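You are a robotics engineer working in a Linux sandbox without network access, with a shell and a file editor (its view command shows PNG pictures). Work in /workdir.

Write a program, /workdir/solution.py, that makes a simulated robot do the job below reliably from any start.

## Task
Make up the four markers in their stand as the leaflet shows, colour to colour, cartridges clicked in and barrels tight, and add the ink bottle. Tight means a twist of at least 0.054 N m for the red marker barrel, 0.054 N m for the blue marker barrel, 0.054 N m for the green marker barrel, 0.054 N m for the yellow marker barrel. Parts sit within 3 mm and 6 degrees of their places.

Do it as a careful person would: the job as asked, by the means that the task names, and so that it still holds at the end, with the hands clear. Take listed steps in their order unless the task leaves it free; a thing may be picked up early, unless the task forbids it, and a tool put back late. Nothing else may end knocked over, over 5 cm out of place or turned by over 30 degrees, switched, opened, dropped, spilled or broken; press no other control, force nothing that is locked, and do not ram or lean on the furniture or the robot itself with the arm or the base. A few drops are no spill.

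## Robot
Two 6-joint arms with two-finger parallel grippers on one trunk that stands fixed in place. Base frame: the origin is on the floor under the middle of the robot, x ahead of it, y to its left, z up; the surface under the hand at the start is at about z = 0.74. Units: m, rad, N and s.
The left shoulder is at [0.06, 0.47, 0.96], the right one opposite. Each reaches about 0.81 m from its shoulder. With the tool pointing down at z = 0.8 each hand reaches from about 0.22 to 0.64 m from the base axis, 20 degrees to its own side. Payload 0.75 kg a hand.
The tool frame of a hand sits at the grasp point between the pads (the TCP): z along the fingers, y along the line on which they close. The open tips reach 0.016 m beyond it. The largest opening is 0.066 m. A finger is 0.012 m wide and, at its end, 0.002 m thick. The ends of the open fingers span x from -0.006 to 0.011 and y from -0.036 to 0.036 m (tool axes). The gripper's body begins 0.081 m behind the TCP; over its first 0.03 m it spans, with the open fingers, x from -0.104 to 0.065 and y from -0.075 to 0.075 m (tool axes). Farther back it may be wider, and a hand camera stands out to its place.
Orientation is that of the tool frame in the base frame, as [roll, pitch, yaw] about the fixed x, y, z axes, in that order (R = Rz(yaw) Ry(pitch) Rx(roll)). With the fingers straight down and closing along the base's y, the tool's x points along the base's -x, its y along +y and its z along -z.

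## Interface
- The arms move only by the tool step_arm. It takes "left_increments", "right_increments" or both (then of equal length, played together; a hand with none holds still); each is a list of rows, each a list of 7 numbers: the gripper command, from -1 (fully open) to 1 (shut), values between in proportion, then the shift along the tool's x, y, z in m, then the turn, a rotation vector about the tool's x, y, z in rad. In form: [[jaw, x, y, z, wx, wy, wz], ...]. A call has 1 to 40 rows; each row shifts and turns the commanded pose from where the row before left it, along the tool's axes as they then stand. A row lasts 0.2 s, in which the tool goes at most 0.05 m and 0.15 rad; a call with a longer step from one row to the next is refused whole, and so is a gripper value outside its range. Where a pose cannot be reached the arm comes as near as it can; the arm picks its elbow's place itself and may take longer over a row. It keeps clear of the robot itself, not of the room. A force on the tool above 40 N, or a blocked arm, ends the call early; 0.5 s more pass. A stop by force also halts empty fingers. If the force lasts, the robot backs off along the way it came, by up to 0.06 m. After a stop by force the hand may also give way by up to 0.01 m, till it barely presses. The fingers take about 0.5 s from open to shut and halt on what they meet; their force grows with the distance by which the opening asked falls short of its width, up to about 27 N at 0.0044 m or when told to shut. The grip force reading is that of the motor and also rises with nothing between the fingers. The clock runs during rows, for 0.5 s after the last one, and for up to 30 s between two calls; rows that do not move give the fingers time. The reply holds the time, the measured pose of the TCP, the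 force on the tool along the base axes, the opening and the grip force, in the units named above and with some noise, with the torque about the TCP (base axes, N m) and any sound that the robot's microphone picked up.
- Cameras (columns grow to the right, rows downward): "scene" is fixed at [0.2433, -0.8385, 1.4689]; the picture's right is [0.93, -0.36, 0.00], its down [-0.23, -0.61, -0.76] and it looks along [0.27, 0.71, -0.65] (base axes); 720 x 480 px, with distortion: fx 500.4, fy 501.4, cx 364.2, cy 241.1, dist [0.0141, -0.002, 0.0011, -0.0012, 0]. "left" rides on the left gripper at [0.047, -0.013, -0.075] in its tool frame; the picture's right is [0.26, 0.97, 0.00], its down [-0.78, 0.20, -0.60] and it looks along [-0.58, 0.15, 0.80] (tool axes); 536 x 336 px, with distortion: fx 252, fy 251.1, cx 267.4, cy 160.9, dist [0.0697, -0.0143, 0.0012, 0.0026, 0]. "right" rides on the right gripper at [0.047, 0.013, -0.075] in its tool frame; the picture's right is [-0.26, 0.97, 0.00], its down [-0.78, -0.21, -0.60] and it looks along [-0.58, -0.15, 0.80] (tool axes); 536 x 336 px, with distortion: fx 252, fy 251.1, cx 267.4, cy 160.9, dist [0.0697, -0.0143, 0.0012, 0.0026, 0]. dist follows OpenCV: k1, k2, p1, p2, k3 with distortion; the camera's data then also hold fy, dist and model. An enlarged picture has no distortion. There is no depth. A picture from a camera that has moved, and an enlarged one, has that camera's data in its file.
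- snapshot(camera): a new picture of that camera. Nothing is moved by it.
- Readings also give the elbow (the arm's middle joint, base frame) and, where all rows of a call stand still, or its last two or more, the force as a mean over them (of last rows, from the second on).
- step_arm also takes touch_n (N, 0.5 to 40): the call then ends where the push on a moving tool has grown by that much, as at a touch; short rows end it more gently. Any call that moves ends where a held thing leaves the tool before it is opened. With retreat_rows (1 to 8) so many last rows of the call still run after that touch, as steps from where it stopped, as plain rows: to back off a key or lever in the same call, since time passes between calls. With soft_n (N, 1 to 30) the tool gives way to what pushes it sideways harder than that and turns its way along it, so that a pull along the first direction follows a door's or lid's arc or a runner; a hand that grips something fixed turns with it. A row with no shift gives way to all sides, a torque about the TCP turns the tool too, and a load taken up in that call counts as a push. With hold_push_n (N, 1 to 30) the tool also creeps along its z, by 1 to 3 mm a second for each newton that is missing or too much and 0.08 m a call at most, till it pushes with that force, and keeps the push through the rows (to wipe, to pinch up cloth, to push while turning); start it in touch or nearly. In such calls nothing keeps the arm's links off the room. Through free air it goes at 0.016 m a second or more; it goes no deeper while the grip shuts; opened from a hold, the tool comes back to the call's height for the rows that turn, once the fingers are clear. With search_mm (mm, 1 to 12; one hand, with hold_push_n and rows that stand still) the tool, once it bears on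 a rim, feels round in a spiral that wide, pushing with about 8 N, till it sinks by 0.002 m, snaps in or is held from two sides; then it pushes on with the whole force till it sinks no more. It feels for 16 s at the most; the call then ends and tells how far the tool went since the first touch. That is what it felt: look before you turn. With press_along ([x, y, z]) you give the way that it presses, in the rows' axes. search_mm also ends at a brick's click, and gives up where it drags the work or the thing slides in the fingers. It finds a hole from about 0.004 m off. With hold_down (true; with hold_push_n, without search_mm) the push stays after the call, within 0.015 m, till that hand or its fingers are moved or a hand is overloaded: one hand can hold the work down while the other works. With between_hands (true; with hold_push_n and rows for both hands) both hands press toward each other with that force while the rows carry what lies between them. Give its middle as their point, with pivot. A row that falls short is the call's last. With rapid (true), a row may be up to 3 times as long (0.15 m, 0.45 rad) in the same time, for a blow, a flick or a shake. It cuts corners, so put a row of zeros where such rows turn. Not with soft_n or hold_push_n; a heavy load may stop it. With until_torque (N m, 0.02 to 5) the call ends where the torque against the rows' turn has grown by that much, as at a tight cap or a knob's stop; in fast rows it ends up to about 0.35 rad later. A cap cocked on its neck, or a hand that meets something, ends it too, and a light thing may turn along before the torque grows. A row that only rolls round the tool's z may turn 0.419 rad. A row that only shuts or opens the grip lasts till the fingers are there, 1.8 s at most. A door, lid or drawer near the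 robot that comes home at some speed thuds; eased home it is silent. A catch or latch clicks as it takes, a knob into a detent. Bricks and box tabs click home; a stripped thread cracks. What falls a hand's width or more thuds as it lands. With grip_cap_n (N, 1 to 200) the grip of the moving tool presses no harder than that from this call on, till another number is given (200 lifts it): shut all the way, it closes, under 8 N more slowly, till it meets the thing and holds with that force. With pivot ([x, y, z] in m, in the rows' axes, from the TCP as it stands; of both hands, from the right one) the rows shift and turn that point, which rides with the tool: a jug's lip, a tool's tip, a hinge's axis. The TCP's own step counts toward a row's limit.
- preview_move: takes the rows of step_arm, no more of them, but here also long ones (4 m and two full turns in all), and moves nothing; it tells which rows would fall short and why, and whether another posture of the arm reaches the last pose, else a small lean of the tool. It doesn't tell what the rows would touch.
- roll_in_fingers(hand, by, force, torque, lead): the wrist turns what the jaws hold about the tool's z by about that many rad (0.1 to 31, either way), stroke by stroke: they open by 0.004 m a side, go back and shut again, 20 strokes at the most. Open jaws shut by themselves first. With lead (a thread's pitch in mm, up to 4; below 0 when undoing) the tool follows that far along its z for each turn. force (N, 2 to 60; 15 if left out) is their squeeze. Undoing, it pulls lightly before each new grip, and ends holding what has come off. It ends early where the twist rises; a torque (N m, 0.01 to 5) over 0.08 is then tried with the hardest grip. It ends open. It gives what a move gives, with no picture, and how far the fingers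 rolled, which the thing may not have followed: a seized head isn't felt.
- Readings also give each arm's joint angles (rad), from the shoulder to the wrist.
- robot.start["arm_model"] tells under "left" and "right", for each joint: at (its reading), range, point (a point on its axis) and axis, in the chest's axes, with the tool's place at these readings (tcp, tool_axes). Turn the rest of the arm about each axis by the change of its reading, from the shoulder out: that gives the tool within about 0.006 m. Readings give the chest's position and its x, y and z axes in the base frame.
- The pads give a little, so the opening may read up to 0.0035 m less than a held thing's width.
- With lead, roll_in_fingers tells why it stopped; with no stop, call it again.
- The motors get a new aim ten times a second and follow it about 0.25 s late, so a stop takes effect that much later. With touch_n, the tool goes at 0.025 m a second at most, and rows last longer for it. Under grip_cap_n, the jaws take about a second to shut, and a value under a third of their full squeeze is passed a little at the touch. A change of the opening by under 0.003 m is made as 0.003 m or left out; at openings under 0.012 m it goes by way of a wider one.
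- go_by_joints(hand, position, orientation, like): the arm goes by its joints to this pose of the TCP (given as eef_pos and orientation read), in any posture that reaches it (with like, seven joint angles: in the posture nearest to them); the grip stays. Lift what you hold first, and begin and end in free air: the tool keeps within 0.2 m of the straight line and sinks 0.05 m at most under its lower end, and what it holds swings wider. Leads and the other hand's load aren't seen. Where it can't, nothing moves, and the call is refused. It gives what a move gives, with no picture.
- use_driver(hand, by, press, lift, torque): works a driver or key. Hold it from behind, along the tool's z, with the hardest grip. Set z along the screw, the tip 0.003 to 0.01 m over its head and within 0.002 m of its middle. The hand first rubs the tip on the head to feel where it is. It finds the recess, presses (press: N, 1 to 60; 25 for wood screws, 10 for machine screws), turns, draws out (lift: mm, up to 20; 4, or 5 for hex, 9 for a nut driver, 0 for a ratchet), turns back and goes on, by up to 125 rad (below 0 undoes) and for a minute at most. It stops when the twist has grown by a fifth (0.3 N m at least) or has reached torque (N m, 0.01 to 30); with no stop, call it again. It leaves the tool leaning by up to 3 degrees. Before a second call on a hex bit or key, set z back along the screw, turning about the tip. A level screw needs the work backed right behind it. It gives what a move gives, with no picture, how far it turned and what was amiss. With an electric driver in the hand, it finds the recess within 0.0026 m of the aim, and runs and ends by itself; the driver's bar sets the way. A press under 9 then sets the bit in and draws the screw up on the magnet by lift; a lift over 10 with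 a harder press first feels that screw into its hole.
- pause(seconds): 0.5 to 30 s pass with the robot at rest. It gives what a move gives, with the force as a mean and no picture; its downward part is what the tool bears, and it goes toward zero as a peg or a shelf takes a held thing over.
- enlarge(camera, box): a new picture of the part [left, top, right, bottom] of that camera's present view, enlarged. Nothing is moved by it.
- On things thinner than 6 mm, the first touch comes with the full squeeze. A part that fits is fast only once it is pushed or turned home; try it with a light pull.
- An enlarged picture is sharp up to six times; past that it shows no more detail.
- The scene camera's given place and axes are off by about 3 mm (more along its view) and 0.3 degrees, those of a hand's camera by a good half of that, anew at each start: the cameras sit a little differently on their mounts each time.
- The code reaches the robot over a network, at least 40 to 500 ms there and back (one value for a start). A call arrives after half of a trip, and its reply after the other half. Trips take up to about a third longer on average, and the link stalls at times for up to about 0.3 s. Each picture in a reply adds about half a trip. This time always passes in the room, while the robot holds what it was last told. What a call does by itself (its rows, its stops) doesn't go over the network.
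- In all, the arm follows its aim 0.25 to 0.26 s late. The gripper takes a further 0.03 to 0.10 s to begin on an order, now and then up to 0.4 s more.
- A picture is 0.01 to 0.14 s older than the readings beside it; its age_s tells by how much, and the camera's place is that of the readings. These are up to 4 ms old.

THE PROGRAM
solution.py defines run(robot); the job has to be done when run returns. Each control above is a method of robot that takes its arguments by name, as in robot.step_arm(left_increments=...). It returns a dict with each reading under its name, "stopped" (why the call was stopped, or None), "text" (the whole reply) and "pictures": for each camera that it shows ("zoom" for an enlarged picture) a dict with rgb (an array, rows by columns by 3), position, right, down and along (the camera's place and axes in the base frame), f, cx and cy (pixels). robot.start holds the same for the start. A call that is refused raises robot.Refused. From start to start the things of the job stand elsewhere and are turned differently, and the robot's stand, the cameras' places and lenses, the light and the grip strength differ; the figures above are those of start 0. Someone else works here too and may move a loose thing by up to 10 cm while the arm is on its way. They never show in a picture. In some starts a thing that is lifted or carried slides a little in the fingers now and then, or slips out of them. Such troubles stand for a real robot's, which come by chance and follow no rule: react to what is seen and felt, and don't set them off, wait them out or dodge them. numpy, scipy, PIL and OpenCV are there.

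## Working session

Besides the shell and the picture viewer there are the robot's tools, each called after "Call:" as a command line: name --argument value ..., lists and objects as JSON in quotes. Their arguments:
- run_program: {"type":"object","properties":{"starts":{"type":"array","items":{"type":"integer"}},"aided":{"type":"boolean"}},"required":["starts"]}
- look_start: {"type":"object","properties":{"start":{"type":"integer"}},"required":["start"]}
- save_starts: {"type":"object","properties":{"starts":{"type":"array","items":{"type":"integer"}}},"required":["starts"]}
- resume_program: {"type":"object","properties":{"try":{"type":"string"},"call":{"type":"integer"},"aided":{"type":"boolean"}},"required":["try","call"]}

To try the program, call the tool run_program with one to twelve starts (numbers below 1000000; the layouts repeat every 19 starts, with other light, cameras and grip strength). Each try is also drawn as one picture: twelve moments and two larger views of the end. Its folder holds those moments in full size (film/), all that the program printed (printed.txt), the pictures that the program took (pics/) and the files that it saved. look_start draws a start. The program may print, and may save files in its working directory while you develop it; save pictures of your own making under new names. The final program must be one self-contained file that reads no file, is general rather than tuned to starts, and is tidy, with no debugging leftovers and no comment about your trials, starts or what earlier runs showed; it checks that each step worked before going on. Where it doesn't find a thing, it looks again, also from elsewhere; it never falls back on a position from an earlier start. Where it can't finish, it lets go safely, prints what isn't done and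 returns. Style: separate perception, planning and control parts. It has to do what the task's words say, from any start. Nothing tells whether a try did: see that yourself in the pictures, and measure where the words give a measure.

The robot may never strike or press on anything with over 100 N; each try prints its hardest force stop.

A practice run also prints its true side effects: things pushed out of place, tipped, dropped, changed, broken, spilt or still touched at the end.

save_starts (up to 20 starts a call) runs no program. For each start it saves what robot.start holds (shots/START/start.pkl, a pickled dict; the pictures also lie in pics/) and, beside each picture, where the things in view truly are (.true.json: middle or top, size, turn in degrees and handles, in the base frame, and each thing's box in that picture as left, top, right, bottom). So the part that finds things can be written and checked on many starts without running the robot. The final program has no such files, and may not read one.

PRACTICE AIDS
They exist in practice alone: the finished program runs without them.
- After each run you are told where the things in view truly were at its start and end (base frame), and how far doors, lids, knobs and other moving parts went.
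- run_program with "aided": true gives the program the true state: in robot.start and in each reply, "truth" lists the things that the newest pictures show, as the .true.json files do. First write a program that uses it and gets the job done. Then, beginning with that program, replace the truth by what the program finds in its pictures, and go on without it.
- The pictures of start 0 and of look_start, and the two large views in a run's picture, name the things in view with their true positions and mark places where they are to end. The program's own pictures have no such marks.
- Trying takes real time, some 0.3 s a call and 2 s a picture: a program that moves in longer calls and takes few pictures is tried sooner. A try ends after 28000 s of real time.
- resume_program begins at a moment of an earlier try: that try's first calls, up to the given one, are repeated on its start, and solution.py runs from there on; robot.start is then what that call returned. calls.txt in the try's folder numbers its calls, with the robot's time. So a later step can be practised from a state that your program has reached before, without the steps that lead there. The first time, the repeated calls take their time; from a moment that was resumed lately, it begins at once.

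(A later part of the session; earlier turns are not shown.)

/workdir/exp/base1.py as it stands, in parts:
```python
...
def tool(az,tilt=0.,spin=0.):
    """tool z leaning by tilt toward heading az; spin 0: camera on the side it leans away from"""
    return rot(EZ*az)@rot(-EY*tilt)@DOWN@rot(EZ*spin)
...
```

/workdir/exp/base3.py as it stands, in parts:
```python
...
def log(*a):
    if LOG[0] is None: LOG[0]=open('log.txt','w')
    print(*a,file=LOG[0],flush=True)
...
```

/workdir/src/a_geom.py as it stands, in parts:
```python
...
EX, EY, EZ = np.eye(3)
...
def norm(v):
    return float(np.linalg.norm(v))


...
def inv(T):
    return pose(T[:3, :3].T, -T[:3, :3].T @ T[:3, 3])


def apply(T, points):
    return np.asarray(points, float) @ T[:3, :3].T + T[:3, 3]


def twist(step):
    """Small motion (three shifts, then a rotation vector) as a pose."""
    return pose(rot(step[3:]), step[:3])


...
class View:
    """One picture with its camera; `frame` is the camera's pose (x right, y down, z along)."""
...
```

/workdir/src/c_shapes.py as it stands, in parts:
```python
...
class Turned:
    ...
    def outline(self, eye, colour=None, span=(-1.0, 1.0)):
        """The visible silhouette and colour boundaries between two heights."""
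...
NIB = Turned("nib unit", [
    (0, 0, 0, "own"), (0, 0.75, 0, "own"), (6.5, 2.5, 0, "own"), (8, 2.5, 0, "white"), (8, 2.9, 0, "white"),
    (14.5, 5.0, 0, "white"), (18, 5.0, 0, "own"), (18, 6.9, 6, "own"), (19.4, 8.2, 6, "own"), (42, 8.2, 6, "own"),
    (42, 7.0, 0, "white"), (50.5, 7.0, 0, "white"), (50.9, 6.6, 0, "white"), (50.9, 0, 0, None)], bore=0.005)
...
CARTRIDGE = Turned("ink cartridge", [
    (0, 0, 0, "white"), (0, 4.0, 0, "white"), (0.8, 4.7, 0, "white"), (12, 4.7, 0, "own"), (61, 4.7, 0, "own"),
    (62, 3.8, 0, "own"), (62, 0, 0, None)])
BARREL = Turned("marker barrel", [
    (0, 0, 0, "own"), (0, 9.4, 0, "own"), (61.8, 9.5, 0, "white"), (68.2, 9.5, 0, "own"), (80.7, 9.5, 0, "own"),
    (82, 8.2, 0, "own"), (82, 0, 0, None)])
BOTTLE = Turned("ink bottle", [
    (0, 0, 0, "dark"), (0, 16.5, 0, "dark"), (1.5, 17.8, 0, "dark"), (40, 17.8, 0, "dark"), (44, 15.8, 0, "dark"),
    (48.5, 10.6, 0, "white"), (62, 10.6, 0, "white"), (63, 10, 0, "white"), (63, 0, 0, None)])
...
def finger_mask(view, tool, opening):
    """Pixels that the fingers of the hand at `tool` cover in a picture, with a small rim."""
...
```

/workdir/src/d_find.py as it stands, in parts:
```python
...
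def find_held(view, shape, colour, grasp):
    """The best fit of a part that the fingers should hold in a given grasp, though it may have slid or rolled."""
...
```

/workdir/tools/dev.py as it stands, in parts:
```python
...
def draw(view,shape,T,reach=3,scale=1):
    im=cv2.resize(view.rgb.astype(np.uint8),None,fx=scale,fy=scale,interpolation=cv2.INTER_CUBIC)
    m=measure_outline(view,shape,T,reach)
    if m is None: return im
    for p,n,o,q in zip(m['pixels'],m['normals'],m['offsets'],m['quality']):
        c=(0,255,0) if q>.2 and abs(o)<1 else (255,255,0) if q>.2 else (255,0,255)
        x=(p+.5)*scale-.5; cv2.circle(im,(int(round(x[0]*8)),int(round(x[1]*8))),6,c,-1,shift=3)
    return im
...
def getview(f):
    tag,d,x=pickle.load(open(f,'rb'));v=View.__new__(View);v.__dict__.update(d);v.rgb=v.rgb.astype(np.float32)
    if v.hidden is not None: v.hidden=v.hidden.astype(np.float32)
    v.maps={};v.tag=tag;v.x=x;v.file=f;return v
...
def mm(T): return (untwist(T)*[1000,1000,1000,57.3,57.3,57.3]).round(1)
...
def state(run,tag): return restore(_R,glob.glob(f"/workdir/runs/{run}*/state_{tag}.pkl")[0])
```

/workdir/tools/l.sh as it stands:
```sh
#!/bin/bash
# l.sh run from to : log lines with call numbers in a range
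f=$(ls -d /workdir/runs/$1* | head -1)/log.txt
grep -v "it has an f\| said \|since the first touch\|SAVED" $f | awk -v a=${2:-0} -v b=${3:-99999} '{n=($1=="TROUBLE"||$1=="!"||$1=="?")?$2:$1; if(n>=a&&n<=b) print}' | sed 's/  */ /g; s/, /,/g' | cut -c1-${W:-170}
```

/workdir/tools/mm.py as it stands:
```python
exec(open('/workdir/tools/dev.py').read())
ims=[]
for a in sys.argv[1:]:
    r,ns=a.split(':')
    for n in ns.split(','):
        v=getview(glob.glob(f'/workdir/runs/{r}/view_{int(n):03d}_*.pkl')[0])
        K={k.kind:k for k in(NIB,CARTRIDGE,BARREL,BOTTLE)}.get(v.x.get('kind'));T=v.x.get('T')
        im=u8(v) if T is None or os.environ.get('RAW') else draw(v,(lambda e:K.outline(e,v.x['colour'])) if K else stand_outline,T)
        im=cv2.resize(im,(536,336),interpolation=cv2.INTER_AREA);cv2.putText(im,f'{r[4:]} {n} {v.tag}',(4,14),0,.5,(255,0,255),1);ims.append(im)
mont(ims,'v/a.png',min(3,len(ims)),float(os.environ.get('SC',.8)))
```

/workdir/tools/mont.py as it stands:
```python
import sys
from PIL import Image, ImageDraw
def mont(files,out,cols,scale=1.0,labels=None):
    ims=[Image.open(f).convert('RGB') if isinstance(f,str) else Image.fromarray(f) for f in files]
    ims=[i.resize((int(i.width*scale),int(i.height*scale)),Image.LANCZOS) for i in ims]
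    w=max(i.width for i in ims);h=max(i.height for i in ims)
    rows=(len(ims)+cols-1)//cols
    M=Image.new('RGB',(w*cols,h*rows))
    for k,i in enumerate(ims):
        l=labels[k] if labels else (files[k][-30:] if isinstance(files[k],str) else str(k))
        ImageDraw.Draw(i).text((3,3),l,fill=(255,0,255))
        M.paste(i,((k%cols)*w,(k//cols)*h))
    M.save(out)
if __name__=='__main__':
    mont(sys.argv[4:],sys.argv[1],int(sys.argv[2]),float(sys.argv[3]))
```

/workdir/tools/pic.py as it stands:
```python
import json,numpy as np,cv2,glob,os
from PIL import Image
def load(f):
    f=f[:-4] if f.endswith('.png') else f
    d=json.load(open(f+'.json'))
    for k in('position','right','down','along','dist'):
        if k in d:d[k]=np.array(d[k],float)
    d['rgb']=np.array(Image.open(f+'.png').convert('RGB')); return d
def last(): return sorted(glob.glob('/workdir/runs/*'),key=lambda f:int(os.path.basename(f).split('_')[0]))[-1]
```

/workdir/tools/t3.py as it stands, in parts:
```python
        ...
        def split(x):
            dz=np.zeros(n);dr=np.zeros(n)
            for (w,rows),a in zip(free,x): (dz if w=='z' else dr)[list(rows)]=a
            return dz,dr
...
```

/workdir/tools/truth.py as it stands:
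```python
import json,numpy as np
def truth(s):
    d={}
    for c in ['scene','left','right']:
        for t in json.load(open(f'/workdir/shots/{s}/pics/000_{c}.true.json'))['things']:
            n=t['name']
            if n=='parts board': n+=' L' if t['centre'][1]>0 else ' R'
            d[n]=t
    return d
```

View /workdir/v/a.png

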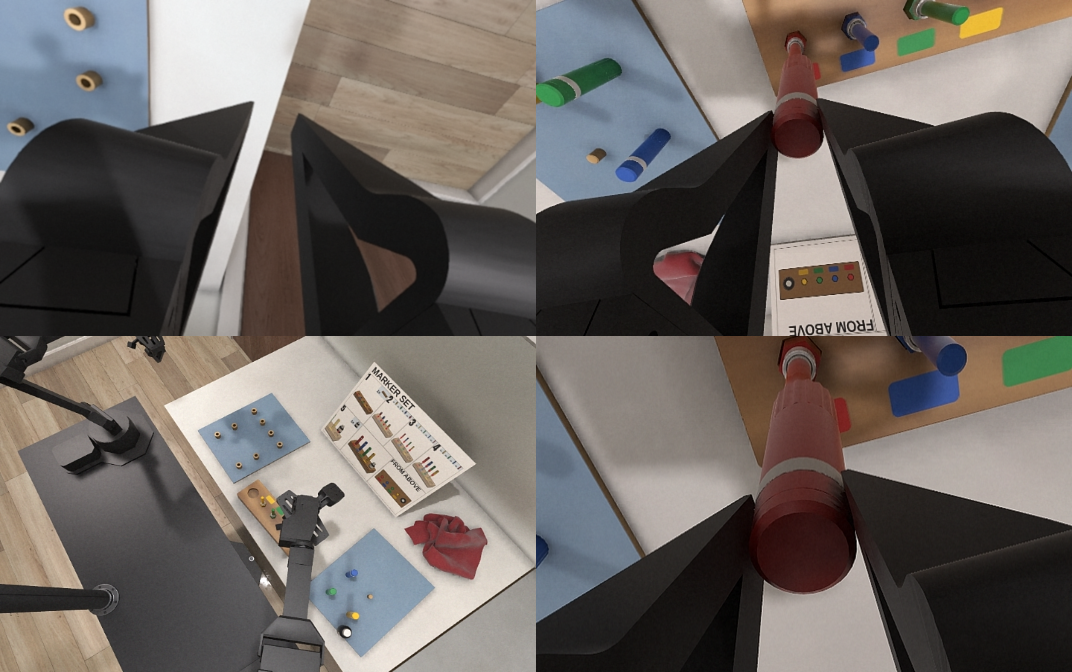

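```bash
cd /workdir && cat src/b_edges.py && sed -n 1,193p src/c_shapes.py
```

```text
# ======================================================================
# Perception: colours and the fitting of outlines to pictures
# ======================================================================

COLOURS = ("red", "blue", "green", "yellow")
# hue (degrees in the log-chroma plane), hue tolerance, saturation from .. to
HUES = {"red": (0, 28, 0.30, 0.55), "blue": (130, 30, 0.33, 0.48), "green": (214, 32, 0.20, 0.40),
        "yellow": (278, 15, 0.28, 0.45), "wood": (308, 20, 0.10, 0.19),
        "pale wood": (308, 26, 0.04, 0.11), "mat": (137, 32, 0.07, 0.13)}


def ramp(x, low, high):
    return np.clip((x - low) / (high - low), 0, 1)


def chroma(rgb):
    logs = np.log(rgb + 8.0)
    return logs[..., 0] - logs[..., 1], logs[..., 2] - logs[..., 1]


def likeness(rgb, name, white):
    """How well (0 to 1) picture colours match a named material; `white` is the table's colour."""
    light = (rgb / white).max(-1)
    if name == "dark":
        return 1 - ramp(light, 0.30, 0.48)
    a, b = chroma(rgb)
    a0, b0 = chroma(white)
    a, b = a - a0, b - b0
    saturation = np.hypot(a, b)
    if name == "white":
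        return (1 - ramp(saturation, 0.15, 0.30)) * ramp(light, 0.12, 0.24)
    hue, tolerance, low, high = HUES[name]
    off = np.abs(wrap(np.degrees(np.arctan2(b, a)) - hue, 360))
    score = (1 - ramp(off, 0.7 * tolerance, 1.3 * tolerance)) * ramp(saturation, low, high) * ramp(light, 0.05, 0.10)
    if name == "mat":
        score = score * (1 - ramp(saturation, 0.36, 0.48))
    if "wood" in name:
        score = score * (1 - ramp(saturation, 0.75, 0.95))
    return score


def tint(rgb, name, white):
    """How far picture colours lean toward a named hue; it outlasts the gloss that greys a part's flanks."""
    (a, b), (a0, b0), hue = chroma(rgb), chroma(white), math.radians(HUES[name][0])
    return (a - a0) * math.cos(hue) + (b - b0) * math.sin(hue)


def white_of(view):
    """Colour of the table top: the commonest bright, nearly grey colour that isn't the mats' blue."""
    rgb = cv2.blur(view.rgb, (5, 5))[::3, ::3].reshape(-1, 3)
    a, b = chroma(rgb)
    grey = (np.hypot(a, b) < 0.25) & (b - a < 0.17) & (rgb.max(1) < 252) & (rgb.mean(1) > 70)
    if grey.sum() < 50:
        return np.full(3, 240.0)
    rgb = rgb[grey]
    light = rgb.mean(1)
    return np.median(rgb[light >= np.percentile(light, 65)], axis=0)


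class Outline:
    """Points on a thing's edges: direction of the edge, the way to its inner side, and that side's material."""

    def __init__(self):
        self.parts = []

    def add(self, points, tangents, inward, material, weight=1.0):
        points = np.asarray(points, float).reshape(-1, 3)
        if len(points):
            count = len(points)
            self.parts.append((points, np.broadcast_to(tangents, points.shape), np.broadcast_to(inward, points.shape),
                               np.full(count, material, object), np.full(count, weight)))

    def add_line(self, a, b, inward, material, spacing, weight=1.0):
        a, b = np.asarray(a, float), np.asarray(b, float)
        count = max(2, int(round(norm(b - a) / spacing)))
        along = (np.arange(count)[:, None] + 0.5) / count
        self.add(a + along * (b - a), unit(b - a), inward, material, weight)

    def arrays(self):
        if not self.parts:
            return [np.zeros((0, 3))] * 3 + [np.zeros(0, object), np.zeros(0)]
        return [np.concatenate(column) for column in zip(*self.parts)]


def find_edges(view, pixels, normals, materials, reach):
    """Offset along each outward normal to the likeliest edge with that material inside, and its quality."""
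    step, gap = 0.5, 5
    offsets = np.arange(-reach - 5, reach + 5.01, step)
    line = pixels[:, None] + offsets[None, :, None] * normals[:, None]
    side = np.column_stack([-normals[:, 1], normals[:, 0]])[:, None]
    profile = sum(view.sample(line + k * side) for k in (-1.0, 0.0, 1.0)) / 3
    slope = np.linalg.norm(ndimage.gaussian_filter1d(profile, 1.8, axis=1, order=1), axis=-1) / step
    smooth = ndimage.gaussian_filter1d(profile, 1.0, axis=1)
    inner, outer = np.roll(smooth, gap, axis=1), np.roll(smooth, -gap, axis=1)
    contrast = np.linalg.norm(inner - outer, axis=-1) / (0.5 * np.linalg.norm(inner + outer, axis=-1) + 30)
    match, sharp = np.zeros(slope.shape), ramp(contrast, 0.04, 0.22)
    for name in set(materials):
        rows = materials == name
        if name == "shade":
            match[rows] = ramp(outer[rows].sum(-1) / (inner[rows].sum(-1) + 20), 1.1, 1.6)
        elif name == "crease":
            match[rows] = ramp(np.sum(unit(inner[rows]) * unit(outer[rows]), -1), 0.95, 0.98)
            sharp[rows] = ramp(contrast[rows], 0.02, 0.08)
        elif name == "white":
            match[rows] = 0.6 * likeness(inner[rows], name, view.white)
        else:
            alike = likeness(inner[rows], name, view.white)
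            if name in COLOURS:
                within, without = tint(inner[rows], name, view.white), tint(outer[rows], name, view.white)
                alike = np.maximum(alike, 0.6 * ramp(within - without, 0.05, 0.2) * ramp(within, -0.05, 0.1))
            match[rows] = alike * (1 - 0.9 * likeness(outer[rows], name, view.white))
            if name == "dark":   # a label may cover it
                match[rows] = np.maximum(match[rows], 0.3)
    peak = (slope >= np.roll(slope, 1, axis=1)) & (slope > np.roll(slope, -1, axis=1)) & (np.abs(offsets) <= reach)
    quality = peak * match * sharp * (view.sample(line, view.hidden) < 0.5)
    best = np.argmax(quality * np.exp(-0.5 * (offsets / reach) ** 2) * slope ** 0.3, axis=1)
    best = np.clip(best, 1, len(offsets) - 2)
    rows = np.arange(len(pixels))
    before, at, after = slope[rows, best - 1], slope[rows, best], slope[rows, best + 1]
    fraction = np.clip(0.5 * (before - after) / np.minimum(before - 2 * at + after, -1e-6), -0.5, 0.5)
    return offsets[best] + step * fraction, quality[rows, best]


class Fit:
    """A fitted pose and its covariance, with the outline's points that were tried and the count and share found."""

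    def __init__(self, T, covariance, tried=0, count=0, support=0.0, rms=9.0):
        self.T, self.covariance, self.tried, self.count, self.rms = T, covariance, tried, count, rms
        self.support = self.score = support


def measure_outline(view, shape, T, reach):
    """Match a shape, posed in the view's outer frame, against the picture's edges."""
    C = inv(view.frame) @ T
    points, tangents, inward, materials, weights = shape(inv(C)[:3, 3]).arrays()
    seen = apply(C, points)
    pixels = view.project(seen)
    keep = view.inside(pixels, 3) & (seen[:, 2] > 0.015)
    if len(points):
        keep &= view.sample(pixels, view.hidden) < 0.5
    if keep.sum() < 4:
        return None
    points, pixels, seen = points[keep], pixels[keep], seen[keep]
    along = unit(view.project(seen + 1e-4 * tangents[keep] @ C[:3, :3].T) - pixels)
    normals = np.column_stack([-along[:, 1], along[:, 0]])
    inner = view.project(seen + 1e-4 * inward[keep] @ C[:3, :3].T) - pixels
    normals *= -np.sign(np.sum(normals * inner, 1, keepdims=True) + 1e-12)
    offsets, quality = find_edges(view, pixels, normals, materials[keep], reach)
    return {"points": points, "pixels": pixels, "normals": normals, "offsets": offsets, "quality": quality,
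            "weights": weights[keep]}


def fit_outline(views, shape, T, spread, reaches):
    """Refine a pose so that the shape's outline lies on the pictures' edges.

    `shape(eye)` gives the outline seen from `eye`; `spread` is the prior's deviation along and about the shape's axes.
    """
    prior, information = T, np.diag(1 / np.square(spread))
    result = Fit(T, np.diag(np.square(spread)))
    for reach in reaches:
        found = [(v, m) for v in views for m in [measure_outline(v, shape, T, reach)] if m is not None]
        if not found:
            break

        def distances(X):
            return np.concatenate([np.sum((v.pixels(apply(X, m["points"])) - m["pixels"]) * m["normals"], 1)
                                   for v, m in found])

        offsets, quality, weights = (np.concatenate([m[key] for _, m in found])
                                     for key in ("offsets", "quality", "weights"))
        J = np.column_stack([distances(T @ twist(1e-5 * axis)) / 1e-5 for axis in np.eye(6)])
        step = np.zeros(6)
        from_prior = untwist(inv(prior) @ T)
        for scale in np.geomspace(reach, max(0.2 * reach, 0.6), 6):
            residual = offsets - J @ step
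            w = weights * quality / (1 + (residual / scale) ** 2) ** 2 / max(scale, 1.0) ** 2
            H = J.T @ (J * w[:, None]) + information
            step = np.linalg.solve(H, J.T @ (w * offsets) - information @ from_prior)
        T = T @ twist(step)
        residual = offsets - J @ step
        good = (quality > 0.2) & (np.abs(residual) < 1.5)
        rms = math.sqrt(np.mean(residual[good] ** 2)) if good.any() else 9.0
        result = Fit(T, np.linalg.inv(H), len(good), int(good.sum()), float(np.sum(weights * good) / np.sum(weights)), rms)
    return result


# ======================================================================
# Perception: the shapes of the things
# ======================================================================

STAND_HALF = (0.138, 0.045)
STAND_HEIGHT = 0.040
SOCKET_X = dict(zip(COLOURS, (-0.104, -0.052, 0.0, 0.052)))
SOCKET_APOTHEM = 0.0086
RECESS_X, RECESS_RADIUS = 0.106, 0.0188
LABEL_Y, LABEL_HALF = -0.029, (0.016, 0.008)


def stand_outline(eye, filled=()):
    """The stand, origin in the middle of its top, x from the red socket to the bottle's recess."""
    outline = Outline()
    for colour, x in SOCKET_X.items():
        centre = np.array([x, LABEL_Y, 0.0002])
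        for sign in (-1, 1):
            middle = centre + sign * EY * LABEL_HALF[1]
            outline.add_line(middle - EX * 0.013, middle + EX * 0.013, -sign * EY, colour, 0.002)
            middle = centre + sign * EX * LABEL_HALF[0]
            outline.add_line(middle - EY * 0.005, middle + EY * 0.005, -sign * EX, colour, 0.001)
        if colour not in filled:
            for k in range(6):
                out = flat(math.pi / 6 + k * math.pi / 3)
                middle, half = np.array([x, 0, -0.0004]) + out * SOCKET_APOTHEM, np.cross(EZ, out) * 0.0035
                outline.add_line(middle - half, middle + half, -out, "shade", 0.002, 0.3)
    if "bottle" not in filled:
        out = ring(30)
        outline.add([RECESS_X, 0, -0.0004] + out * RECESS_RADIUS, np.cross(EZ, out), -out, "shade", 0.3)
    for axis, other, half, length in ((EX, EY, *STAND_HALF), (EY, EX, *STAND_HALF[::-1])):
        for sign in (-1, 1):
            out, run = sign * axis, other * (length - 0.006)
            if eye @ out < half:
                middle = out * (half - 0.0005) - EZ * 0.0003
                outline.add_line(middle - run, middle + run, -out, "wood", 0.004)
            elif eye @ out > half + 0.15 * eye[2]:
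                middle = out * half - EZ * 0.0345
                outline.add_line(middle - run, middle + run, EZ, "wood", 0.006, 0.3)
    return outline


class Turned:
    """A part that is round or six-sided about its z axis, which points up once it is in place.

    Each row of the profile (in mm, from the bottom's middle round to the top's) holds the height, the radius, the
    number of sides (0 if round) and the material from there to the next row; "own" is the part's colour.
    """

    def __init__(self, kind, profile, bore=0.0):
        self.kind, self.bore = kind, bore
        self.z, self.r = (np.array([row[k] for row in profile]) / 1000 for k in (0, 1))
        self.sides, self.materials = ([row[k] for row in profile] for k in (2, 3))
        self.length, self.radius = self.z.max(), self.r.max()
        self.normals = unit(np.column_stack([np.diff(self.z), -np.diff(self.r)]))
        outer = self.r / np.where(self.sides, math.cos(math.pi / 6), 1)
        self.cylinders = np.array([[self.z[k], self.z[k + 1], max(outer[k:k + 2])]
                                   for k in range(len(profile) - 1) if self.z[k + 1] - self.z[k] > 0.0005])

    def contains(self, points):
        z = points[..., 2]
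        row = np.clip(np.searchsorted(self.z, z) - 1, 0, len(self.z) - 1)
        angle = np.arctan2(points[..., 1], points[..., 0])
        out = np.hypot(points[..., 0], points[..., 1])
        out = out * np.where(np.array(self.sides)[row], np.cos(angle % (math.pi / 3) - math.pi / 6), 1)
        return (z > 0) & (z < self.length) & (out < np.interp(z, self.z, self.r) - 0.0002)

    def hull(self, margin=0.0):
        """Points all round the part."""
        return np.vstack([ring(8) * (radius + margin) + EZ * z for low, high, radius in self.cylinders
                          for z in np.linspace(low - margin, high + margin, int((high - low) / 0.008) + 2)])

    def outline(self, eye, colour=None, span=(-1.0, 1.0)):
        """The visible silhouette and colour boundaries between two heights."""
        found = Outline()
        materials = [colour if material == "own" else material for material in self.materials]
        for k in range(len(self.normals)):
            self.add_flanks(found, eye, k, materials[k])
            if k and self.r[k] > 0.002:
                self.add_rim(found, eye, k, materials[k - 1], materials[k])
        if self.bore and eye[2] > self.length + 0.5 * norm(eye[:2]):
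            out = ring(20)
            found.add(out * self.bore + EZ * (self.length - 0.0005), np.cross(EZ, out), -out, "shade", 0.5)
        columns = found.arrays()
        points = columns[0]
        sight = points[:, None] + unit(eye - points)[:, None] * np.linspace(0.001, 0.03, 16)[:, None]
        keep = ~self.contains(sight).any(1) & (points[:, 2] >= span[0]) & (points[:, 2] <= span[1])
        found.parts = [[column[keep] for column in columns]]
        return found

    def add_flanks(self, outline, eye, k, material):
        (z0, z1), (r0, r1), (across, up) = self.z[k:k + 2], self.r[k:k + 2], self.normals[k]
        if z1 - z0 < 0.003 or material is None:
            return
        if self.sides[k]:
            facing = across * (ring(6, math.pi / 6) @ eye - r0) + up * (eye[2] - z0) > 0
            outs = ring(6)[facing != np.roll(facing, 1)] / math.cos(math.pi / 6)
            for out in ring(6)[facing & np.roll(facing, 1)] / math.cos(math.pi / 6):
                outline.add_line(out * r0 + EZ * z0, out * r1 + EZ * z1, np.cross(EZ, out), "crease", 0.003, 0.7)
        else:
            cosine = (r0 - up / across * (eye[2] - z0)) / (norm(eye[:2]) + 1e-9)
            outs = [flat(heading(eye) + sign * math.acos(cosine)) for sign in (-1, 1) if abs(cosine) < 0.95]
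        for out in outs:
            outline.add_line(out * r0 + EZ * z0, out * r1 + EZ * z1, -out, material, 0.002)

    def add_rim(self, outline, eye, k, below, above):
        out = ring(36, math.pi / 36)
        face = ring(6, math.pi / 6).repeat(6, axis=0) if self.sides[k] else out
        points = out * (self.r[k] / np.sum(out * face, 1))[:, None] + EZ * self.z[k]
        seen = [np.sum((face * across + EZ * up) * (eye - points), 1) > 0 for across, up in self.normals[k - 1:k + 1]]
        for side, material, other, sign in ((0, below, above, -1), (1, above, below, 1)):
            if material is not None:
                boundary = other == "white" and material != "white"
                pick = seen[side] & (~seen[1 - side] | boundary)
                across, up = self.normals[k - 1 + side]
                outline.add(points[pick], np.cross(EZ, face[pick]), sign * (EZ * across - face[pick] * up), material,
                            min(1.0, self.r[k] / 0.004))


NIB = Turned("nib unit", [
    (0, 0, 0, "own"), (0, 0.75, 0, "own"), (6.5, 2.5, 0, "own"), (8, 2.5, 0, "white"), (8, 2.9, 0, "white"),
    (14.5, 5.0, 0, "white"), (18, 5.0, 0, "own"), (18, 6.9, 6, "own"), (19.4, 8.2, 6, "own"), (42, 8.2, 6, "own"),
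    (42, 7.0, 0, "white"), (50.5, 7.0, 0, "white"), (50.9, 6.6, 0, "white"), (50.9, 0, 0, None)], bore=0.005)
NIB_POINT = 0.018   # how far the point stands out from the six-sided body
CARTRIDGE = Turned("ink cartridge", [
    (0, 0, 0, "white"), (0, 4.0, 0, "white"), (0.8, 4.7, 0, "white"), (12, 4.7, 0, "own"), (61, 4.7, 0, "own"),
    (62, 3.8, 0, "own"), (62, 0, 0, None)])
BARREL = Turned("marker barrel", [
    (0, 0, 0, "own"), (0, 9.4, 0, "own"), (61.8, 9.5, 0, "white"), (68.2, 9.5, 0, "own"), (80.7, 9.5, 0, "own"),
    (82, 8.2, 0, "own"), (82, 0, 0, None)])
BOTTLE = Turned("ink bottle", [
    (0, 0, 0, "dark"), (0, 16.5, 0, "dark"), (1.5, 17.8, 0, "dark"), (40, 17.8, 0, "dark"), (44, 15.8, 0, "dark"),
    (48.5, 10.6, 0, "white"), (62, 10.6, 0, "white"), (63, 10, 0, "white"), (63, 0, 0, None)])
COLLAR = Turned("collar", [
    (0, 0, 0, "pale wood"), (0, 10, 0, "pale wood"), (19, 10, 0, "pale wood"), (19, 0, 0, None)], bore=0.0056)

BOARD_HALF, BOARD_HEIGHT = (0.16, 0.13), 0.008


def board_outline(eye):
    """The blue top of a parts board, origin in its middle."""
    outline = Outline()
    for axis, other, half, length in ((EX, EY, *BOARD_HALF), (EY, EX, *BOARD_HALF[::-1])):
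        for out in (axis, -axis):
            outline.add_line(out * half - other * length, out * half + other * length, -out, "mat", 0.008)
    return outline


FULL_OPENING = 0.066
TIP_Z, TIP_X = 0.0174, (-0.0017, 0.0080)
PAD = np.array([0.003, 0.0, 0.013])   # the point of the tool at which things are pinched
FINGER_SPREAD = {"camera side": 0.205, "far side": 0.36, "back": 0.42, "pad": 0.10}


def finger_outline(eye, opening):
    """The straight edges at the ends of the two fingers, in the tool frame."""
    outline = Outline()
    for side in (-1, 1):
        near = np.array([TIP_X[1], side * opening / 2, TIP_Z + 0.0002])
        far = np.array([TIP_X[0], side * opening / 2, TIP_Z - 0.0002])
        if side * eye[1] < opening / 2 - 0.004:
            outline.add_line(near + 0.15 * (far - near), near + 0.85 * (far - near), side * EY, "shade", 0.0008)
            run = unit([-FINGER_SPREAD["far side"], side * FINGER_SPREAD["pad"], -1])
            outline.add_line(far + run * 0.003, far + run * 0.04, side * EY, "shade", 0.002)
        run = unit([FINGER_SPREAD["camera side"], side * FINGER_SPREAD["back"], -1])
        start = near + side * EY * 0.0019
        outline.add_line(start + run * 0.002, start + run * 0.022, -EX, "shade", 0.001)
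    return outline


def finger_corners(opening, side, length=0.05):
    """Corners of the wedge that one finger's last part fills."""
    corners = []
    for h in (0.0, length):
        for x in (TIP_X[0] - FINGER_SPREAD["far side"] * h, TIP_X[1] + FINGER_SPREAD["camera side"] * h):
            for y in (FINGER_SPREAD["pad"] * h, 0.002 + FINGER_SPREAD["back"] * h):
                corners.append([x, side * (opening / 2 + y), TIP_Z - h])
    return np.array(corners)


def finger_mask(view, tool, opening):
    """Pixels that the fingers of the hand at `tool` cover in a picture, with a small rim."""
    mask = np.zeros(view.rgb.shape[:2], np.uint8)
    for side in (-1, 1):
        knuckle = [[x, side * (opening / 2 + y), z] for x, z in ((0.031, -0.050), (0.024, -0.037), (0.0, -0.037),
                   (-0.025, -0.07), (0.01, -0.07)) for y in (0.006, 0.033)]
        for corners in (finger_corners(opening, side, 0.07), np.array(knuckle)):
            pixels = np.clip(view.pixels(apply(tool, corners)), -4000, 4000)
            cv2.fillConvexPoly(mask, cv2.convexHull(np.round(pixels).astype(np.int32)), 1)
    rim = 2 * int(2 + view.focal[0] / 250) + 1
    return cv2.dilate(mask, np.ones((rim, rim), np.uint8)).astype(np.float32)
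```

```bash
cd /workdir && cat > /tmp/a.py <<'E'
exec(open('/workdir/tools/dev.py').read())
job=state('053_start86','survey');arm=job.right.arm
ref=getview(glob.glob('/workdir/runs/053_start86/view_112_*.pkl')[0])
print('ref grasp',mm(inv(ref.tool)@ref.x['T']),'prior',mm(inv(ref.tool)@ref.x['prior']))
v=View(pickle.load(open('/workdir/runs/055_start86/peek_start_zoom.pkl','rb')))
v.tool=v.frame@inv(arm.mount);v.white=arm.white;v.hidden=finger_mask(v,v.tool,0.018)
g0=inv(ref.tool)@ref.x['prior']
rng=np.random.default_rng(0);ims=[]
for k in range(14):
    g=g0@twist(rng.normal(size=6)*[.0007,.0007,.001,.01,.01,0]*(k>0))
    f=find_held(v,BARREL,'red',g)
    print(mm(inv(v.tool@g0)@f.T),round(f.support,2),f.count,f.tried,round(f.score,2))
    if k<2 or f.support>.55 and len(ims)<6: ims.append(draw(v,lambda e:BARREL.outline(e,'red'),f.T))
mont(ims,'v/a.png',3,.8)
E
python3 /tmp/a.py
```

```text
ref grasp [  1.3  -0.   84.5 126.8 127.4   0.7] prior [  1.7   0.3  83.6 126.8 127.4   0.2]
[-1.5 -0.5  0.8 -0.4  1.2  0. ] 0.45 48 106 0.39
[-1.5 -0.4  0.8 -0.3  1.2 -0. ] 0.45 48 106 0.38
[-1.5 -0.4  0.8 -0.3  1.2 -0. ] 0.45 48 106 0.38
[-1.5 -0.3  0.8 -0.3  1.2  0. ] 0.45 48 106 0.38
[-1.5 -0.4  0.8 -0.4  1.2 -0. ] 0.45 48 106 0.38
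[-1.5 -0.4  0.8 -0.4  1.2  0. ] 0.45 48 106 0.39
[-1.5 -0.4  0.9 -0.4  1.2  0. ] 0.44 47 106 0.38
[-1.5 -0.5  0.8 -0.4  1.2  0. ] 0.45 48 106 0.38
[-1.5 -0.5  0.9 -0.4  1.2 -0. ] 0.45 48 106 0.38
[-1.5 -0.4  0.9 -0.4  1.2  0. ] 0.44 47 106 0.38
[-1.5 -0.4  0.9 -0.4  1.2 -0. ] 0.44 47 106 0.38
[-1.5 -0.5  0.9 -0.4  1.2 -0. ] 0.44 47 106 0.38
[ -4.7 -22.8  14.8 -22.    5.1   0.8] 0.83 73 88 0.52
[-1.5 -0.5  0.9 -0.4  1.2 -0. ] 0.44 47 106 0.36
```

View /workdir/v/a.png

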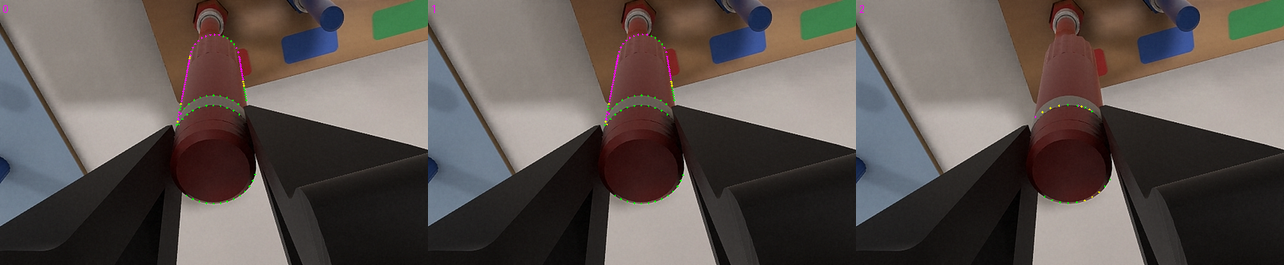

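```bash
cd /workdir && cat > tools/t32.py <<'E'
exec(open('/workdir/tools/dev.py').read())
import re
rows=[]
for d in sorted(glob.glob('/workdir/runs/0[45]*/log.txt')):
    r=d.split('/')[-2]
    if int(r[:3])<48: continue
    L=open(d).read().splitlines();name='';prev=''
    for i,l in enumerate(L):
        m=re.match(r'(\d+) pick (.*?) ([LR]) merit',l)
        if m: name=m.group(2)
        m=re.match(r'\s+(\d+) held v(\d+) \(\[(.*?)\], (\S+), (\d+)\)',l)
        if m:
            x=np.array(eval(m.group(3)));K=NIB if 'nib' in name else CARTRIDGE if 'cartr' in name else BARREL if 'barrel' in name else BOTTLE
            T=twist(x/[1000,1000,1000,57.3,57.3,57.3]);sl=max(norm(apply(T,e)-e) for e in(0*EZ,K.length*EZ))*1000
            before=[y.split()[1] for y in L[max(0,i-8):i] if len(y.split())>1 and y.split()[1] in('lifted','received','stand','probe','held')]
            rows.append((r,int(m.group(1)),int(m.group(2)),K.kind,before[-1] if before else '',round(sl,1),x.tolist(),float(m.group(4)),int(m.group(5))))
for b in('lifted','received','held','stand','probe'):
    for k in('nib unit','ink cartridge','marker barrel','ink bottle'):
        s=[x[5] for x in rows if x[4]==b and x[3]==k];u=[x[7] for x in rows if x[4]==b and x[3]==k]
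        if s: print(b,k,len(s),np.percentile(s,[50,90,97,100]).round(1),'support',np.percentile(u,[0,3,10,50]).round(2))
for x in rows:
    if x[5]>7 and x[4]!='lifted' or x[5]>10 or x[7]<.56: print(*x)
E
python3 tools/t32.py
```

```text
lifted nib unit 162 [1.2 2.4 3.3 5. ] support [0.68 0.76 0.8  0.88]
lifted ink cartridge 163 [1.8 4.1 5.4 7.5] support [0.79 0.83 0.87 0.93]
lifted marker barrel 160 [1.7 2.5 3.1 3.4] support [0.67 0.76 0.81 0.92]
lifted ink bottle 40 [1.5 2.3 2.5 2.7] support [0.63 0.76 0.78 0.86]
received nib unit 153 [2.  3.3 3.8 5.4] support [0.67 0.72 0.75 0.81]
received ink cartridge 1 [2.2 2.2 2.2 2.2] support [0.95 0.95 0.95 0.95]
held nib unit 162 [0.3 0.9 2.  7.4] support [0.67 0.75 0.79 0.85]
held ink cartridge 1 [0.4 0.4 0.4 0.4] support [0.91 0.91 0.91 0.91]
stand nib unit 161 [0.2 0.7 2.6 6.8] support [0.65 0.71 0.74 0.79]
stand ink cartridge 167 [0.9 2.8 4.  5.6] support [0.62 0.65 0.73 0.89]
stand marker barrel 160 [0.6 1.7 2.4 4.2] support [0.46 0.49 0.56 0.75]
stand ink bottle 42 [0.6 3.2 6.1 6.1] support [0.68 0.72 0.74 0.83]
probe nib unit 120 [0.3 1.2 2.8 5.5] support [0.56 0.62 0.73 0.79]
probe ink cartridge 75 [0.9 3.3 4.5 5.9] support [0.73 0.74 0.79 0.93]
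probe marker barrel 3 [0.6 1.  1.1 1.1] support [0.49 0.5  0.52 0.66]
probe ink bottle 33 [2.3 5.5 7.9 8.6] support [0.72 0.73 0.76 0.81]
048_start25 769 126 marker barrel stand 0.9 [0.3, -0.1, 0.8, -0.4, -0.2, -0.0] 0.55 58
048_start28 879 141 marker barrel stand 0.4 [-0.2, -0.1, -0.3, 0.1, 0.1, -0.0] 0.46 50
048_start29 597 114 marker barrel stand 1.5 [0.0, -0.4, -1.4, -0.0, -0.1, -0.0] 0.49 56
048_start30 1238 179 ink bottle probe 8.6 [-2.2, -7.5, 3.5, -9.4, 2.9, 0.2] 0.87 72
048_start31 789 160 marker barrel stand 0.9 [-0.0, -0.0, 0.8, -0.3, 0.0, 0.0] 0.51 55
048_start33 545 104 marker barrel stand 0.8 [0.0, 0.3, 0.7, 0.0, -0.0, 0.0] 0.49 54
050_start41 571 114 marker barrel stand 1.1 [-0.8, -0.3, -0.7, -0.2, 0.7, 0.0] 0.48 51
050_start42 1174 170 ink bottle probe 7.9 [2.0, 7.5, 1.6, 7.9, -2.0, 0.1] 0.88 76
050_start46 959 151 marker barrel stand 0.5 [0.3, -0.2, -0.4, 0.0, -0.2, 0.0] 0.46 53
050_start48 704 128 marker barrel stand 0.6 [0.1, -0.1, 0.5, -0.3, -0.1, -0.0] 0.52 58
050_start50 842 157 marker barrel stand 1.1 [-0.1, -0.0, 0.9, -0.4, 0.1, 0.0] 0.54 60
050_start50 1128 187 marker barrel stand 1.0 [-0.1, -0.2, -0.8, 0.3, 0.0, -0.0] 0.54 65
050_start50 1140 189 marker barrel probe 1.1 [-0.3, -0.7, -0.8, -0.1, 0.1, 0.0] 0.49 59
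051_start54 705 119 marker barrel stand 0.8 [0.2, -0.1, 0.7, -0.3, -0.1, -0.0] 0.52 58
051_start56 645 117 marker barrel stand 1.1 [0.1, -0.0, -1.1, 0.1, -0.2, 0.0] 0.55 62
051_start56 736 127 marker barrel stand 0.7 [0.0, 0.1, 0.6, -0.2, 0.1, 0.0] 0.55 63
051_start62 143 31 nib unit held 7.4 [-0.1, -7.3, 0.9, -3.3, 0.8, 27.7] 0.86 100
051_start67 575 109 marker barrel stand 0.9 [0.7, -0.3, 0.4, -0.3, -0.5, -0.0] 0.49 56
053_start66 1011 174 marker barrel stand 1.8 [-0.4, -1.0, -1.5, -0.9, 0.3, 0.0] 0.46 55
053_start86 598 112 marker barrel stand 1.1 [-0.3, -0.4, -1.0, -0.1, 0.2, 0.0] 0.54 58
```

```bash
cd /workdir && cat tools/t30.py; W=170 tools/l.sh 053_start87 555 760 | grep -v " lower\| twist" | head -70
```

```text
import glob,re,sys,numpy as np,collections
rows=[]
for f in sorted(sum([glob.glob(f'/workdir/runs/{r}_start*/log.txt') for r in (sys.argv[1:] or ['050','051','053'])],[])):
    L=open(f).read().splitlines();kind=None;cur=None;hist=[]
    for l in L:
        w=l.split()
        if len(w)>2 and w[1]=='pick': kind='bottle' if 'bottle' in l else 'nib' if 'nib' in l else 'cart' if 'cartridge' in l else 'barrel'
        if len(w)>2 and w[1]=='stand':
            m=re.search(r'\(\[(.*?)\], (\S+), (\d+)\)',l);hist.append((eval(m.group(1)),int(m.group(3))))
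        if len(w)>2 and w[1]=='probe':
            g=eval(re.search(r'\[(.*?)\]',l).group(1))
            if cur is None: cur=dict(run=f.split('/')[-2],call=w[0],kind=kind,arm=w[2],wide=hist[-2],close=hist[-1],probes=[]);rows.append(cur)
            cur['probes'].append(g)
        if len(w)>2 and (w[1] in('seat','done') or w[0]=='TROUBLE'): cur=None
for k in ('nib','cart','barrel','bottle'):
    R=[r for r in rows if r['kind']==k]
    print(k,len(R),'probes',sorted(collections.Counter(len(r['probes']) for r in R).items()))
    for lo,hi in ((-9,-2),(-2,-1),(-1,0),(0,1),(1,2),(2,9)):
        S=[r for r in R if lo<=r['wide'][0][2]<hi]
        if S: print('   wide dz',lo,hi,len(S),'mean probes',round(np.mean([len(r['probes']) for r in S]),1),'close n',int(np.median([r['close'][1] for r in S])),'close dz',round(np.median([r['close'][0][2] for r in S]),1),'stop',np.round(np.percentile([p[2] for r in S for p in r['probes'][:-1]] or [0],[10,50,90]),1))
for r in rows:
    if len(r['probes'])>=4: print(r['run'],r['call'],r['kind'],r['arm'],r['wide'][0][:3],r['close'][0][:3],r['close'][1],[p[2] for p in r['probes']])
 558 take l [-0.7,-0.1,3.1] lag [6,-14,1,-6,-7,8] w 0.0245
 559 shut l [-0.5,-0.1,3.4] lag [6,-13,0,-6,-6,8] w 0.008
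 560 lifted l [1.1,-1.4,0.3] lag [4,-27,0,0,-1,4] w 0.0083
 561 held v88 ([-0.1,-2.8,-1.4,2.1,0.3,-0.0],0.96,79) 
 563 stand v89 ([3.0,-2.8,0.4,0.2,0.4,0.3],0.94,236) 
 565 held v90 ([0.1,0.1,0.2,-0.5,-0.4,-0.0],0.98,80) 
 567 stand v91 ([-1.4,1.4,0.8,0.0,0.1,-0.2],0.94,45) 
 578 probe l [0.2,0.4,1.8] lag [-1,25,-1,-4,7,-4] w 0.0083
 583 stand v92 ([2.0,-1.2,0.0,0.2,0.4,0.2],0.92,241) 
 584 seat v93 ([0.2,1.2,1.0,-1.5,0.7,0.0],0.98,84) 
 588 stand v94 ([-0.4,-0.8,1.6,0.1,0.2,-0.6],0.95,115) 
 592 above r [0.2,-0.1,-1.4] lag [-4,23,4,1,0,-2] w 0.0213
 594 push 6 r [0.0,-0.6,-2.3] lag [1,34,9,3,3,1] w 0.0083
 595 push 10 r [-0.2,-0.8,-2.3] lag [2,39,21,2,-3,-1] w 0.0081
 ! 596 heard snap
 596 push 14 r [-0.3,-1.3,-3.4] lag [1,50,18,8,4,-1] w 0.0083
599 done red ink cartridge 1135.5 cpu 67
 603 inspect v95 ([-0.0,-3.6,-1.6,0.9,-0.3,0.0],1.0,59) 
603 pick green ink cartridge L merit 1.79 tilt 30 open 25 1147.4
 614 take l [0.9,-0.4,1.0] lag [3,-18,6,-1,2,-3] w 0.0252
 615 shut l [0.7,-0.3,1.3] lag [3,-17,5,-1,2,-3] w 0.0083
 616 lifted l [0.4,0.3,0.8] lag [4,-19,-6,-4,4,5] w 0.0083
 617 held v96 ([1.1,-0.3,1.2,-0.5,-0.3,-0.0],0.88,80) 
 619 stand v97 ([0.5,2.7,3.1,0.2,0.3,0.6],0.94,202) 
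 621 held v98 ([-0.1,0.1,0.1,0.0,0.2,-0.0],0.94,86) 
 623 stand v99 ([-3.6,1.0,2.1,0.0,0.2,0.0],0.92,49) 
 637 probe l [0.3,-0.7,10.2] lag [6,26,23,-2,-9,1] w 0.0081
 639 held v100 ([0.3,1.0,0.1,0.9,-0.3,0.0],0.92,84) 
 641 stand v101 ([-1.4,0.7,0.9,0.0,0.1,-0.1],0.95,52) 
 651 probe l [1.5,-2.4,11.1] lag [6,31,12,0,18,-3] w 0.0083
 653 held v102 ([-0.4,-0.9,0.2,-0.7,0.4,0.0],0.98,88) 
 655 stand v103 ([-0.6,0.4,0.4,0.0,0.1,-0.0],0.96,51) 
 665 probe l [0.5,0.4,11.7] lag [5,35,14,0,2,1] w 0.0083
 667 held v104 ([0.2,-0.1,0.1,-0.2,-0.2,-0.0],0.98,88) 
 669 stand v105 ([-0.3,0.1,0.2,0.0,0.0,-0.0],1.0,47) 
 680 probe l [1.0,-2.1,11.9] lag [3,38,19,-2,8,-1] w 0.0083
 682 held v106 ([0.0,1.0,0.2,0.8,-0.0,0.0],0.96,87) 
 684 stand v107 ([-0.2,0.1,0.1,0.0,0.0,-0.0],0.94,51) 
 695 probe l [1.9,-3.2,12.3] lag [3,32,13,-1,10,4] w 0.0083
 697 held v108 ([0.1,0.5,0.0,0.6,-0.1,0.0],0.97,89) 
 699 stand v109 ([-0.1,0.2,0.1,0.0,0.0,0.0],0.98,49) 
 710 probe l [1.0,-2.6,12.0] lag [2,23,27,-2,-1,-2] w 0.0083
 712 held v110 ([-0.2,-0.1,-0.1,0.1,0.2,-0.0],0.96,88) 
 714 stand v111 ([0.0,0.1,0.0,0.0,0.0,-0.0],1.0,49) 
 726 probe l [0.9,-2.3,12.4] lag [2,34,10,-3,5,-1] w 0.0083
 728 held v112 ([0.1,0.0,-0.0,0.1,-0.1,0.0],0.97,89) 
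 730 stand v113 ([0.0,-0.1,-0.0,0.0,0.0,0.0],0.94,51) 
 741 probe l [1.7,-0.6,12.3] lag [7,39,-1,1,4,2] w 0.0083
TROUBLE 742 trouble Trouble("the green ink cartridge didn't go in") ['advance','deliver','insert']
 748 locate v114 ([5.0,-3.2,0.7,1.8,-0.8,0.3],0.98,329) ('',array([ 0.38 ,-0.1383,-2.6309]))
 751 stand v115 ([1.1,0.9,3.3,0.3,0.3,-0.1],0.93,205) 
 753 held v116 ([-0.0,-1.6,-0.9,-1.3,0.1,0.0],0.97,88) 
 755 stand v117 ([-3.3,0.8,2.0,0.0,0.2,-0.0],0.95,55) 
```

```bash
cd /workdir && W=170 tools/l.sh 053_start66 505 640 | grep -v " lower\| twist" | head -50; echo; W=170 tools/l.sh 050_start50 505 600 | grep -v " lower\| twist" | head -40
```

```text
 509 take l [-0.0,-0.7,2.4] lag [3,-18,-3,7,2,-1] w 0.0254
 510 shut l [-0.1,-1.3,3.4] lag [3,-17,-2,5,-1,-1] w 0.0081
 511 lifted l [-1.2,-0.3,-0.2] lag [2,-21,-4,-3,3,8] w 0.0081
 512 held v102 ([4.6,-1.1,-0.1,0.8,-1.1,0.0],0.81,65) 
 514 stand v103 ([1.4,0.2,0.1,0.1,-0.1,0.1],0.89,87) 
 516 held v104 ([0.1,0.1,-0.0,0.3,-0.2,0.0],0.85,68) 
 518 stand v105 ([-0.0,0.2,1.4,-0.0,-0.2,-0.1],0.97,50) 
 529 probe l [-0.2,-2.0,7.6] lag [-6,31,10,-7,7,-4] w 0.0081
 531 held v106 ([0.3,-0.3,-1.4,-0.6,-0.4,-0.0],0.85,66) 
 533 stand v107 ([0.2,-0.2,1.4,-0.0,-0.2,-0.1],0.96,53) 
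 542 probe l [0.8,-3.4,6.3] lag [-2,34,0,-2,-1,-2] w 0.0081
 544 held v108 ([0.0,1.1,0.1,0.3,-0.1,0.0],0.87,68) 
 546 stand v109 ([-0.1,-0.1,1.5,-0.0,-0.2,0.0],0.95,50) 
 556 probe l [2.7,-3.6,6.3] lag [1,39,4,-6,1,6] w 0.0084
 558 held v110 ([0.7,-0.5,-2.4,0.2,-0.5,0.0],0.9,68) 
 560 stand v111 ([-0.3,0.2,1.2,-0.0,-0.1,0.0],0.94,52) 
 569 probe l [3.4,-2.4,4.0] lag [-2,41,1,-1,7,-7] w 0.0084
 571 held v112 ([-0.4,1.6,-1.2,-0.7,0.0,0.0],0.91,59) 
 573 stand v113 ([0.3,-0.1,1.4,0.0,-0.2,-0.0],0.95,52) 
 580 probe l [-0.9,0.6,1.5] lag [-2,15,10,2,-14,-5] w 0.0084
 585 stand v114 ([0.3,-0.4,-0.2,0.2,-0.1,0.1],0.95,118) 
 586 seat v115 ([-0.1,0.3,3.5,-0.4,-0.8,0.0],0.11,10) 
 589 stand v116 ([-1.0,-0.4,-0.3,0.1,-0.1,-0.1],0.94,238) 
 590 seat v117 ([-0.6,0.5,-2.4,-1.0,-1.6,-0.0],0.23,20) 
 592 stand v118 ([-0.3,0.8,-0.6,0.1,0.1,-0.0],1.0,379) 
 593 seat v119 ([-1.2,-0.2,-1.9,0.9,-3.2,0.0],0.27,23) 
TROUBLE 593 trouble Trouble("the yellow ink cartridge doesn't show in its seat") ['advance','deliver','check_seat']
 600 locate v120 ([-0.2,-0.0,0.1,1.2,-0.2,0.1],0.98,329) ('',array([ 0.4349,-0.0722,-0.61 ]))
 602 stand v121 ([-0.0,0.3,-0.1,-0.1,-0.0,-0.0],0.98,205) 
 603 seat v122 ([-0.7,-0.1,-2.3,1.2,-1.3,-0.0],0.26,22) 
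 605 stand v123 ([-0.3,0.0,-0.3,-0.2,-0.1,0.0],0.97,278) 
 606 seat v124 ([-0.2,-0.8,-2.2,2.0,-0.5,0.0],0.25,21) 
 608 stand v125 ([-0.4,-0.3,-0.5,-0.0,-0.0,0.1],0.95,246) 
 609 seat v126 ([0.5,-0.7,-2.4,1.7,1.3,-0.0],0.26,22) 
 611 stand v127 ([0.0,-0.6,-0.9,0.1,-0.2,-0.1],0.99,264) 
 612 seat v128 ([1.0,-0.5,-2.8,0.6,1.4,0.0],0.33,28) 
 616 stock yellow ink cartridge 0.42 [ 0.355 -0.162 0.748] lying None
 620 inspect v131 ([-1.4,-3.2,-2.8,2.6,-2.0,-0.2],0.79,89) 
620 pick yellow ink cartridge R merit 0.64 tilt 36 open 25 947.7
 631 take r [0.4,-0.0,0.5] lag [1,21,-7,0,5,0] w 0.0259
 632 shut r [0.6,-0.2,0.3] lag [1,21,-7,1,7,0] w 0.0084
 633 lifted r [1.1,0.4,1.0] lag [3,-18,5,1,6,7] w 0.0084
 634 held v132 ([-0.1,0.2,-0.9,-0.6,0.3,0.0],0.96,67) 
 636 stand v133 ([0.5,0.9,-0.4,-0.2,-0.1,-0.0],0.96,220) 
 638 held v134 ([0.3,1.0,0.6,-0.1,-0.2,-0.0],0.91,63) 
 640 stand v135 ([0.0,0.0,0.0,0.0,0.0,0.0],0.0,0) 

 506 inspect v98 ([-0.5,-9.4,-3.5,3.0,-0.3,0.0],0.98,57) 
506 pick blue ink cartridge L merit 1.72 tilt 42 open 25 912.0
 513 take l [-1.5,-1.1,-3.7] lag [3,-31,13,3,-4,-4] w 0.026
 514 shut l [-0.9,-1.3,-2.7] lag [3,-29,13,2,-3,-4] w 0.0076
 515 lifted l [0.6,-1.3,-0.2] lag [-1,-22,1,1,1,1] w 0.0076
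 516 held v99 ([-0.5,7.3,1.5,0.3,-0.4,0.0],0.79,54) 
 518 stand v100 ([0.0,-1.1,-0.3,0.0,0.0,-0.5],0.92,196) 
 520 held v101 ([0.1,0.0,0.0,-0.3,-0.4,-0.0],0.94,64) 
 522 stand v102 ([0.4,0.5,-0.6,-0.2,0.1,0.1],0.98,98) 
 533 probe l [0.0,0.3,1.2] lag [3,20,1,-7,3,6] w 0.0076
 538 stand v103 ([-0.6,-1.2,-0.4,0.2,-0.0,0.2],0.82,212) 
 539 seat v104 ([0.1,-1.1,-0.4,2.0,0.0,0.0],0.99,85) 
 543 stand v105 ([-0.1,1.0,0.5,0.0,0.2,0.3],0.98,130) 
 548 above r [-0.5,0.5,-0.8] lag [1,21,1,1,2,4] w 0.0212
 550 push 6 r [-0.2,0.0,-1.5] lag [0,31,16,3,2,-1] w 0.0083
 551 push 10 r [-0.5,-0.3,-1.6] lag [0,41,16,1,6,0] w 0.0083
 ! 552 heard snap
 552 push 14 r [-1.5,-1.5,-3.0] lag [-1,48,16,4,8,0] w 0.0083
555 done blue ink cartridge 987.0 cpu 83
 559 inspect v106 ([-0.9,-12.2,-3.7,3.8,-0.8,-0.0],0.98,57) 
559 pick red ink cartridge L merit 1.64 tilt 42 open 25 997.0
 568 take l [0.1,-0.2,-0.1] lag [3,-30,9,0,-5,-3] w 0.0255
 569 shut l [0.6,-0.6,0.9] lag [2,-28,10,-1,-5,-3] w 0.0062
 570 lifted l [-3.3,0.6,-4.6] lag [-1,-23,3,1,5,1] w 0.006
 571 held v107 ([0.4,6.3,0.7,-0.1,0.7,0.0],0.82,47) 
 573 stand v108 ([0.3,0.6,-0.0,0.0,-0.1,-0.3],0.94,152) 
 575 held v109 ([-0.6,2.5,0.8,-0.7,0.3,0.0],0.96,49) 
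 577 stand v110 ([0.0,0.0,0.0,0.0,0.0,0.0],0.0,0) 
 591 probe l [1.0,-2.3,7.2] lag [1,29,17,-11,1,7] w 0.006
 593 held v111 ([0.5,1.5,0.4,0.2,-0.6,0.0],0.98,47) 
 595 stand v112 ([0.0,0.0,0.0,0.0,0.0,0.0],0.0,0) 
```

```bash
cd /workdir && python3 tools/mm.py 053_start66:103,104,105,106,108,110,112,113,114
```

```text
(no output)
```

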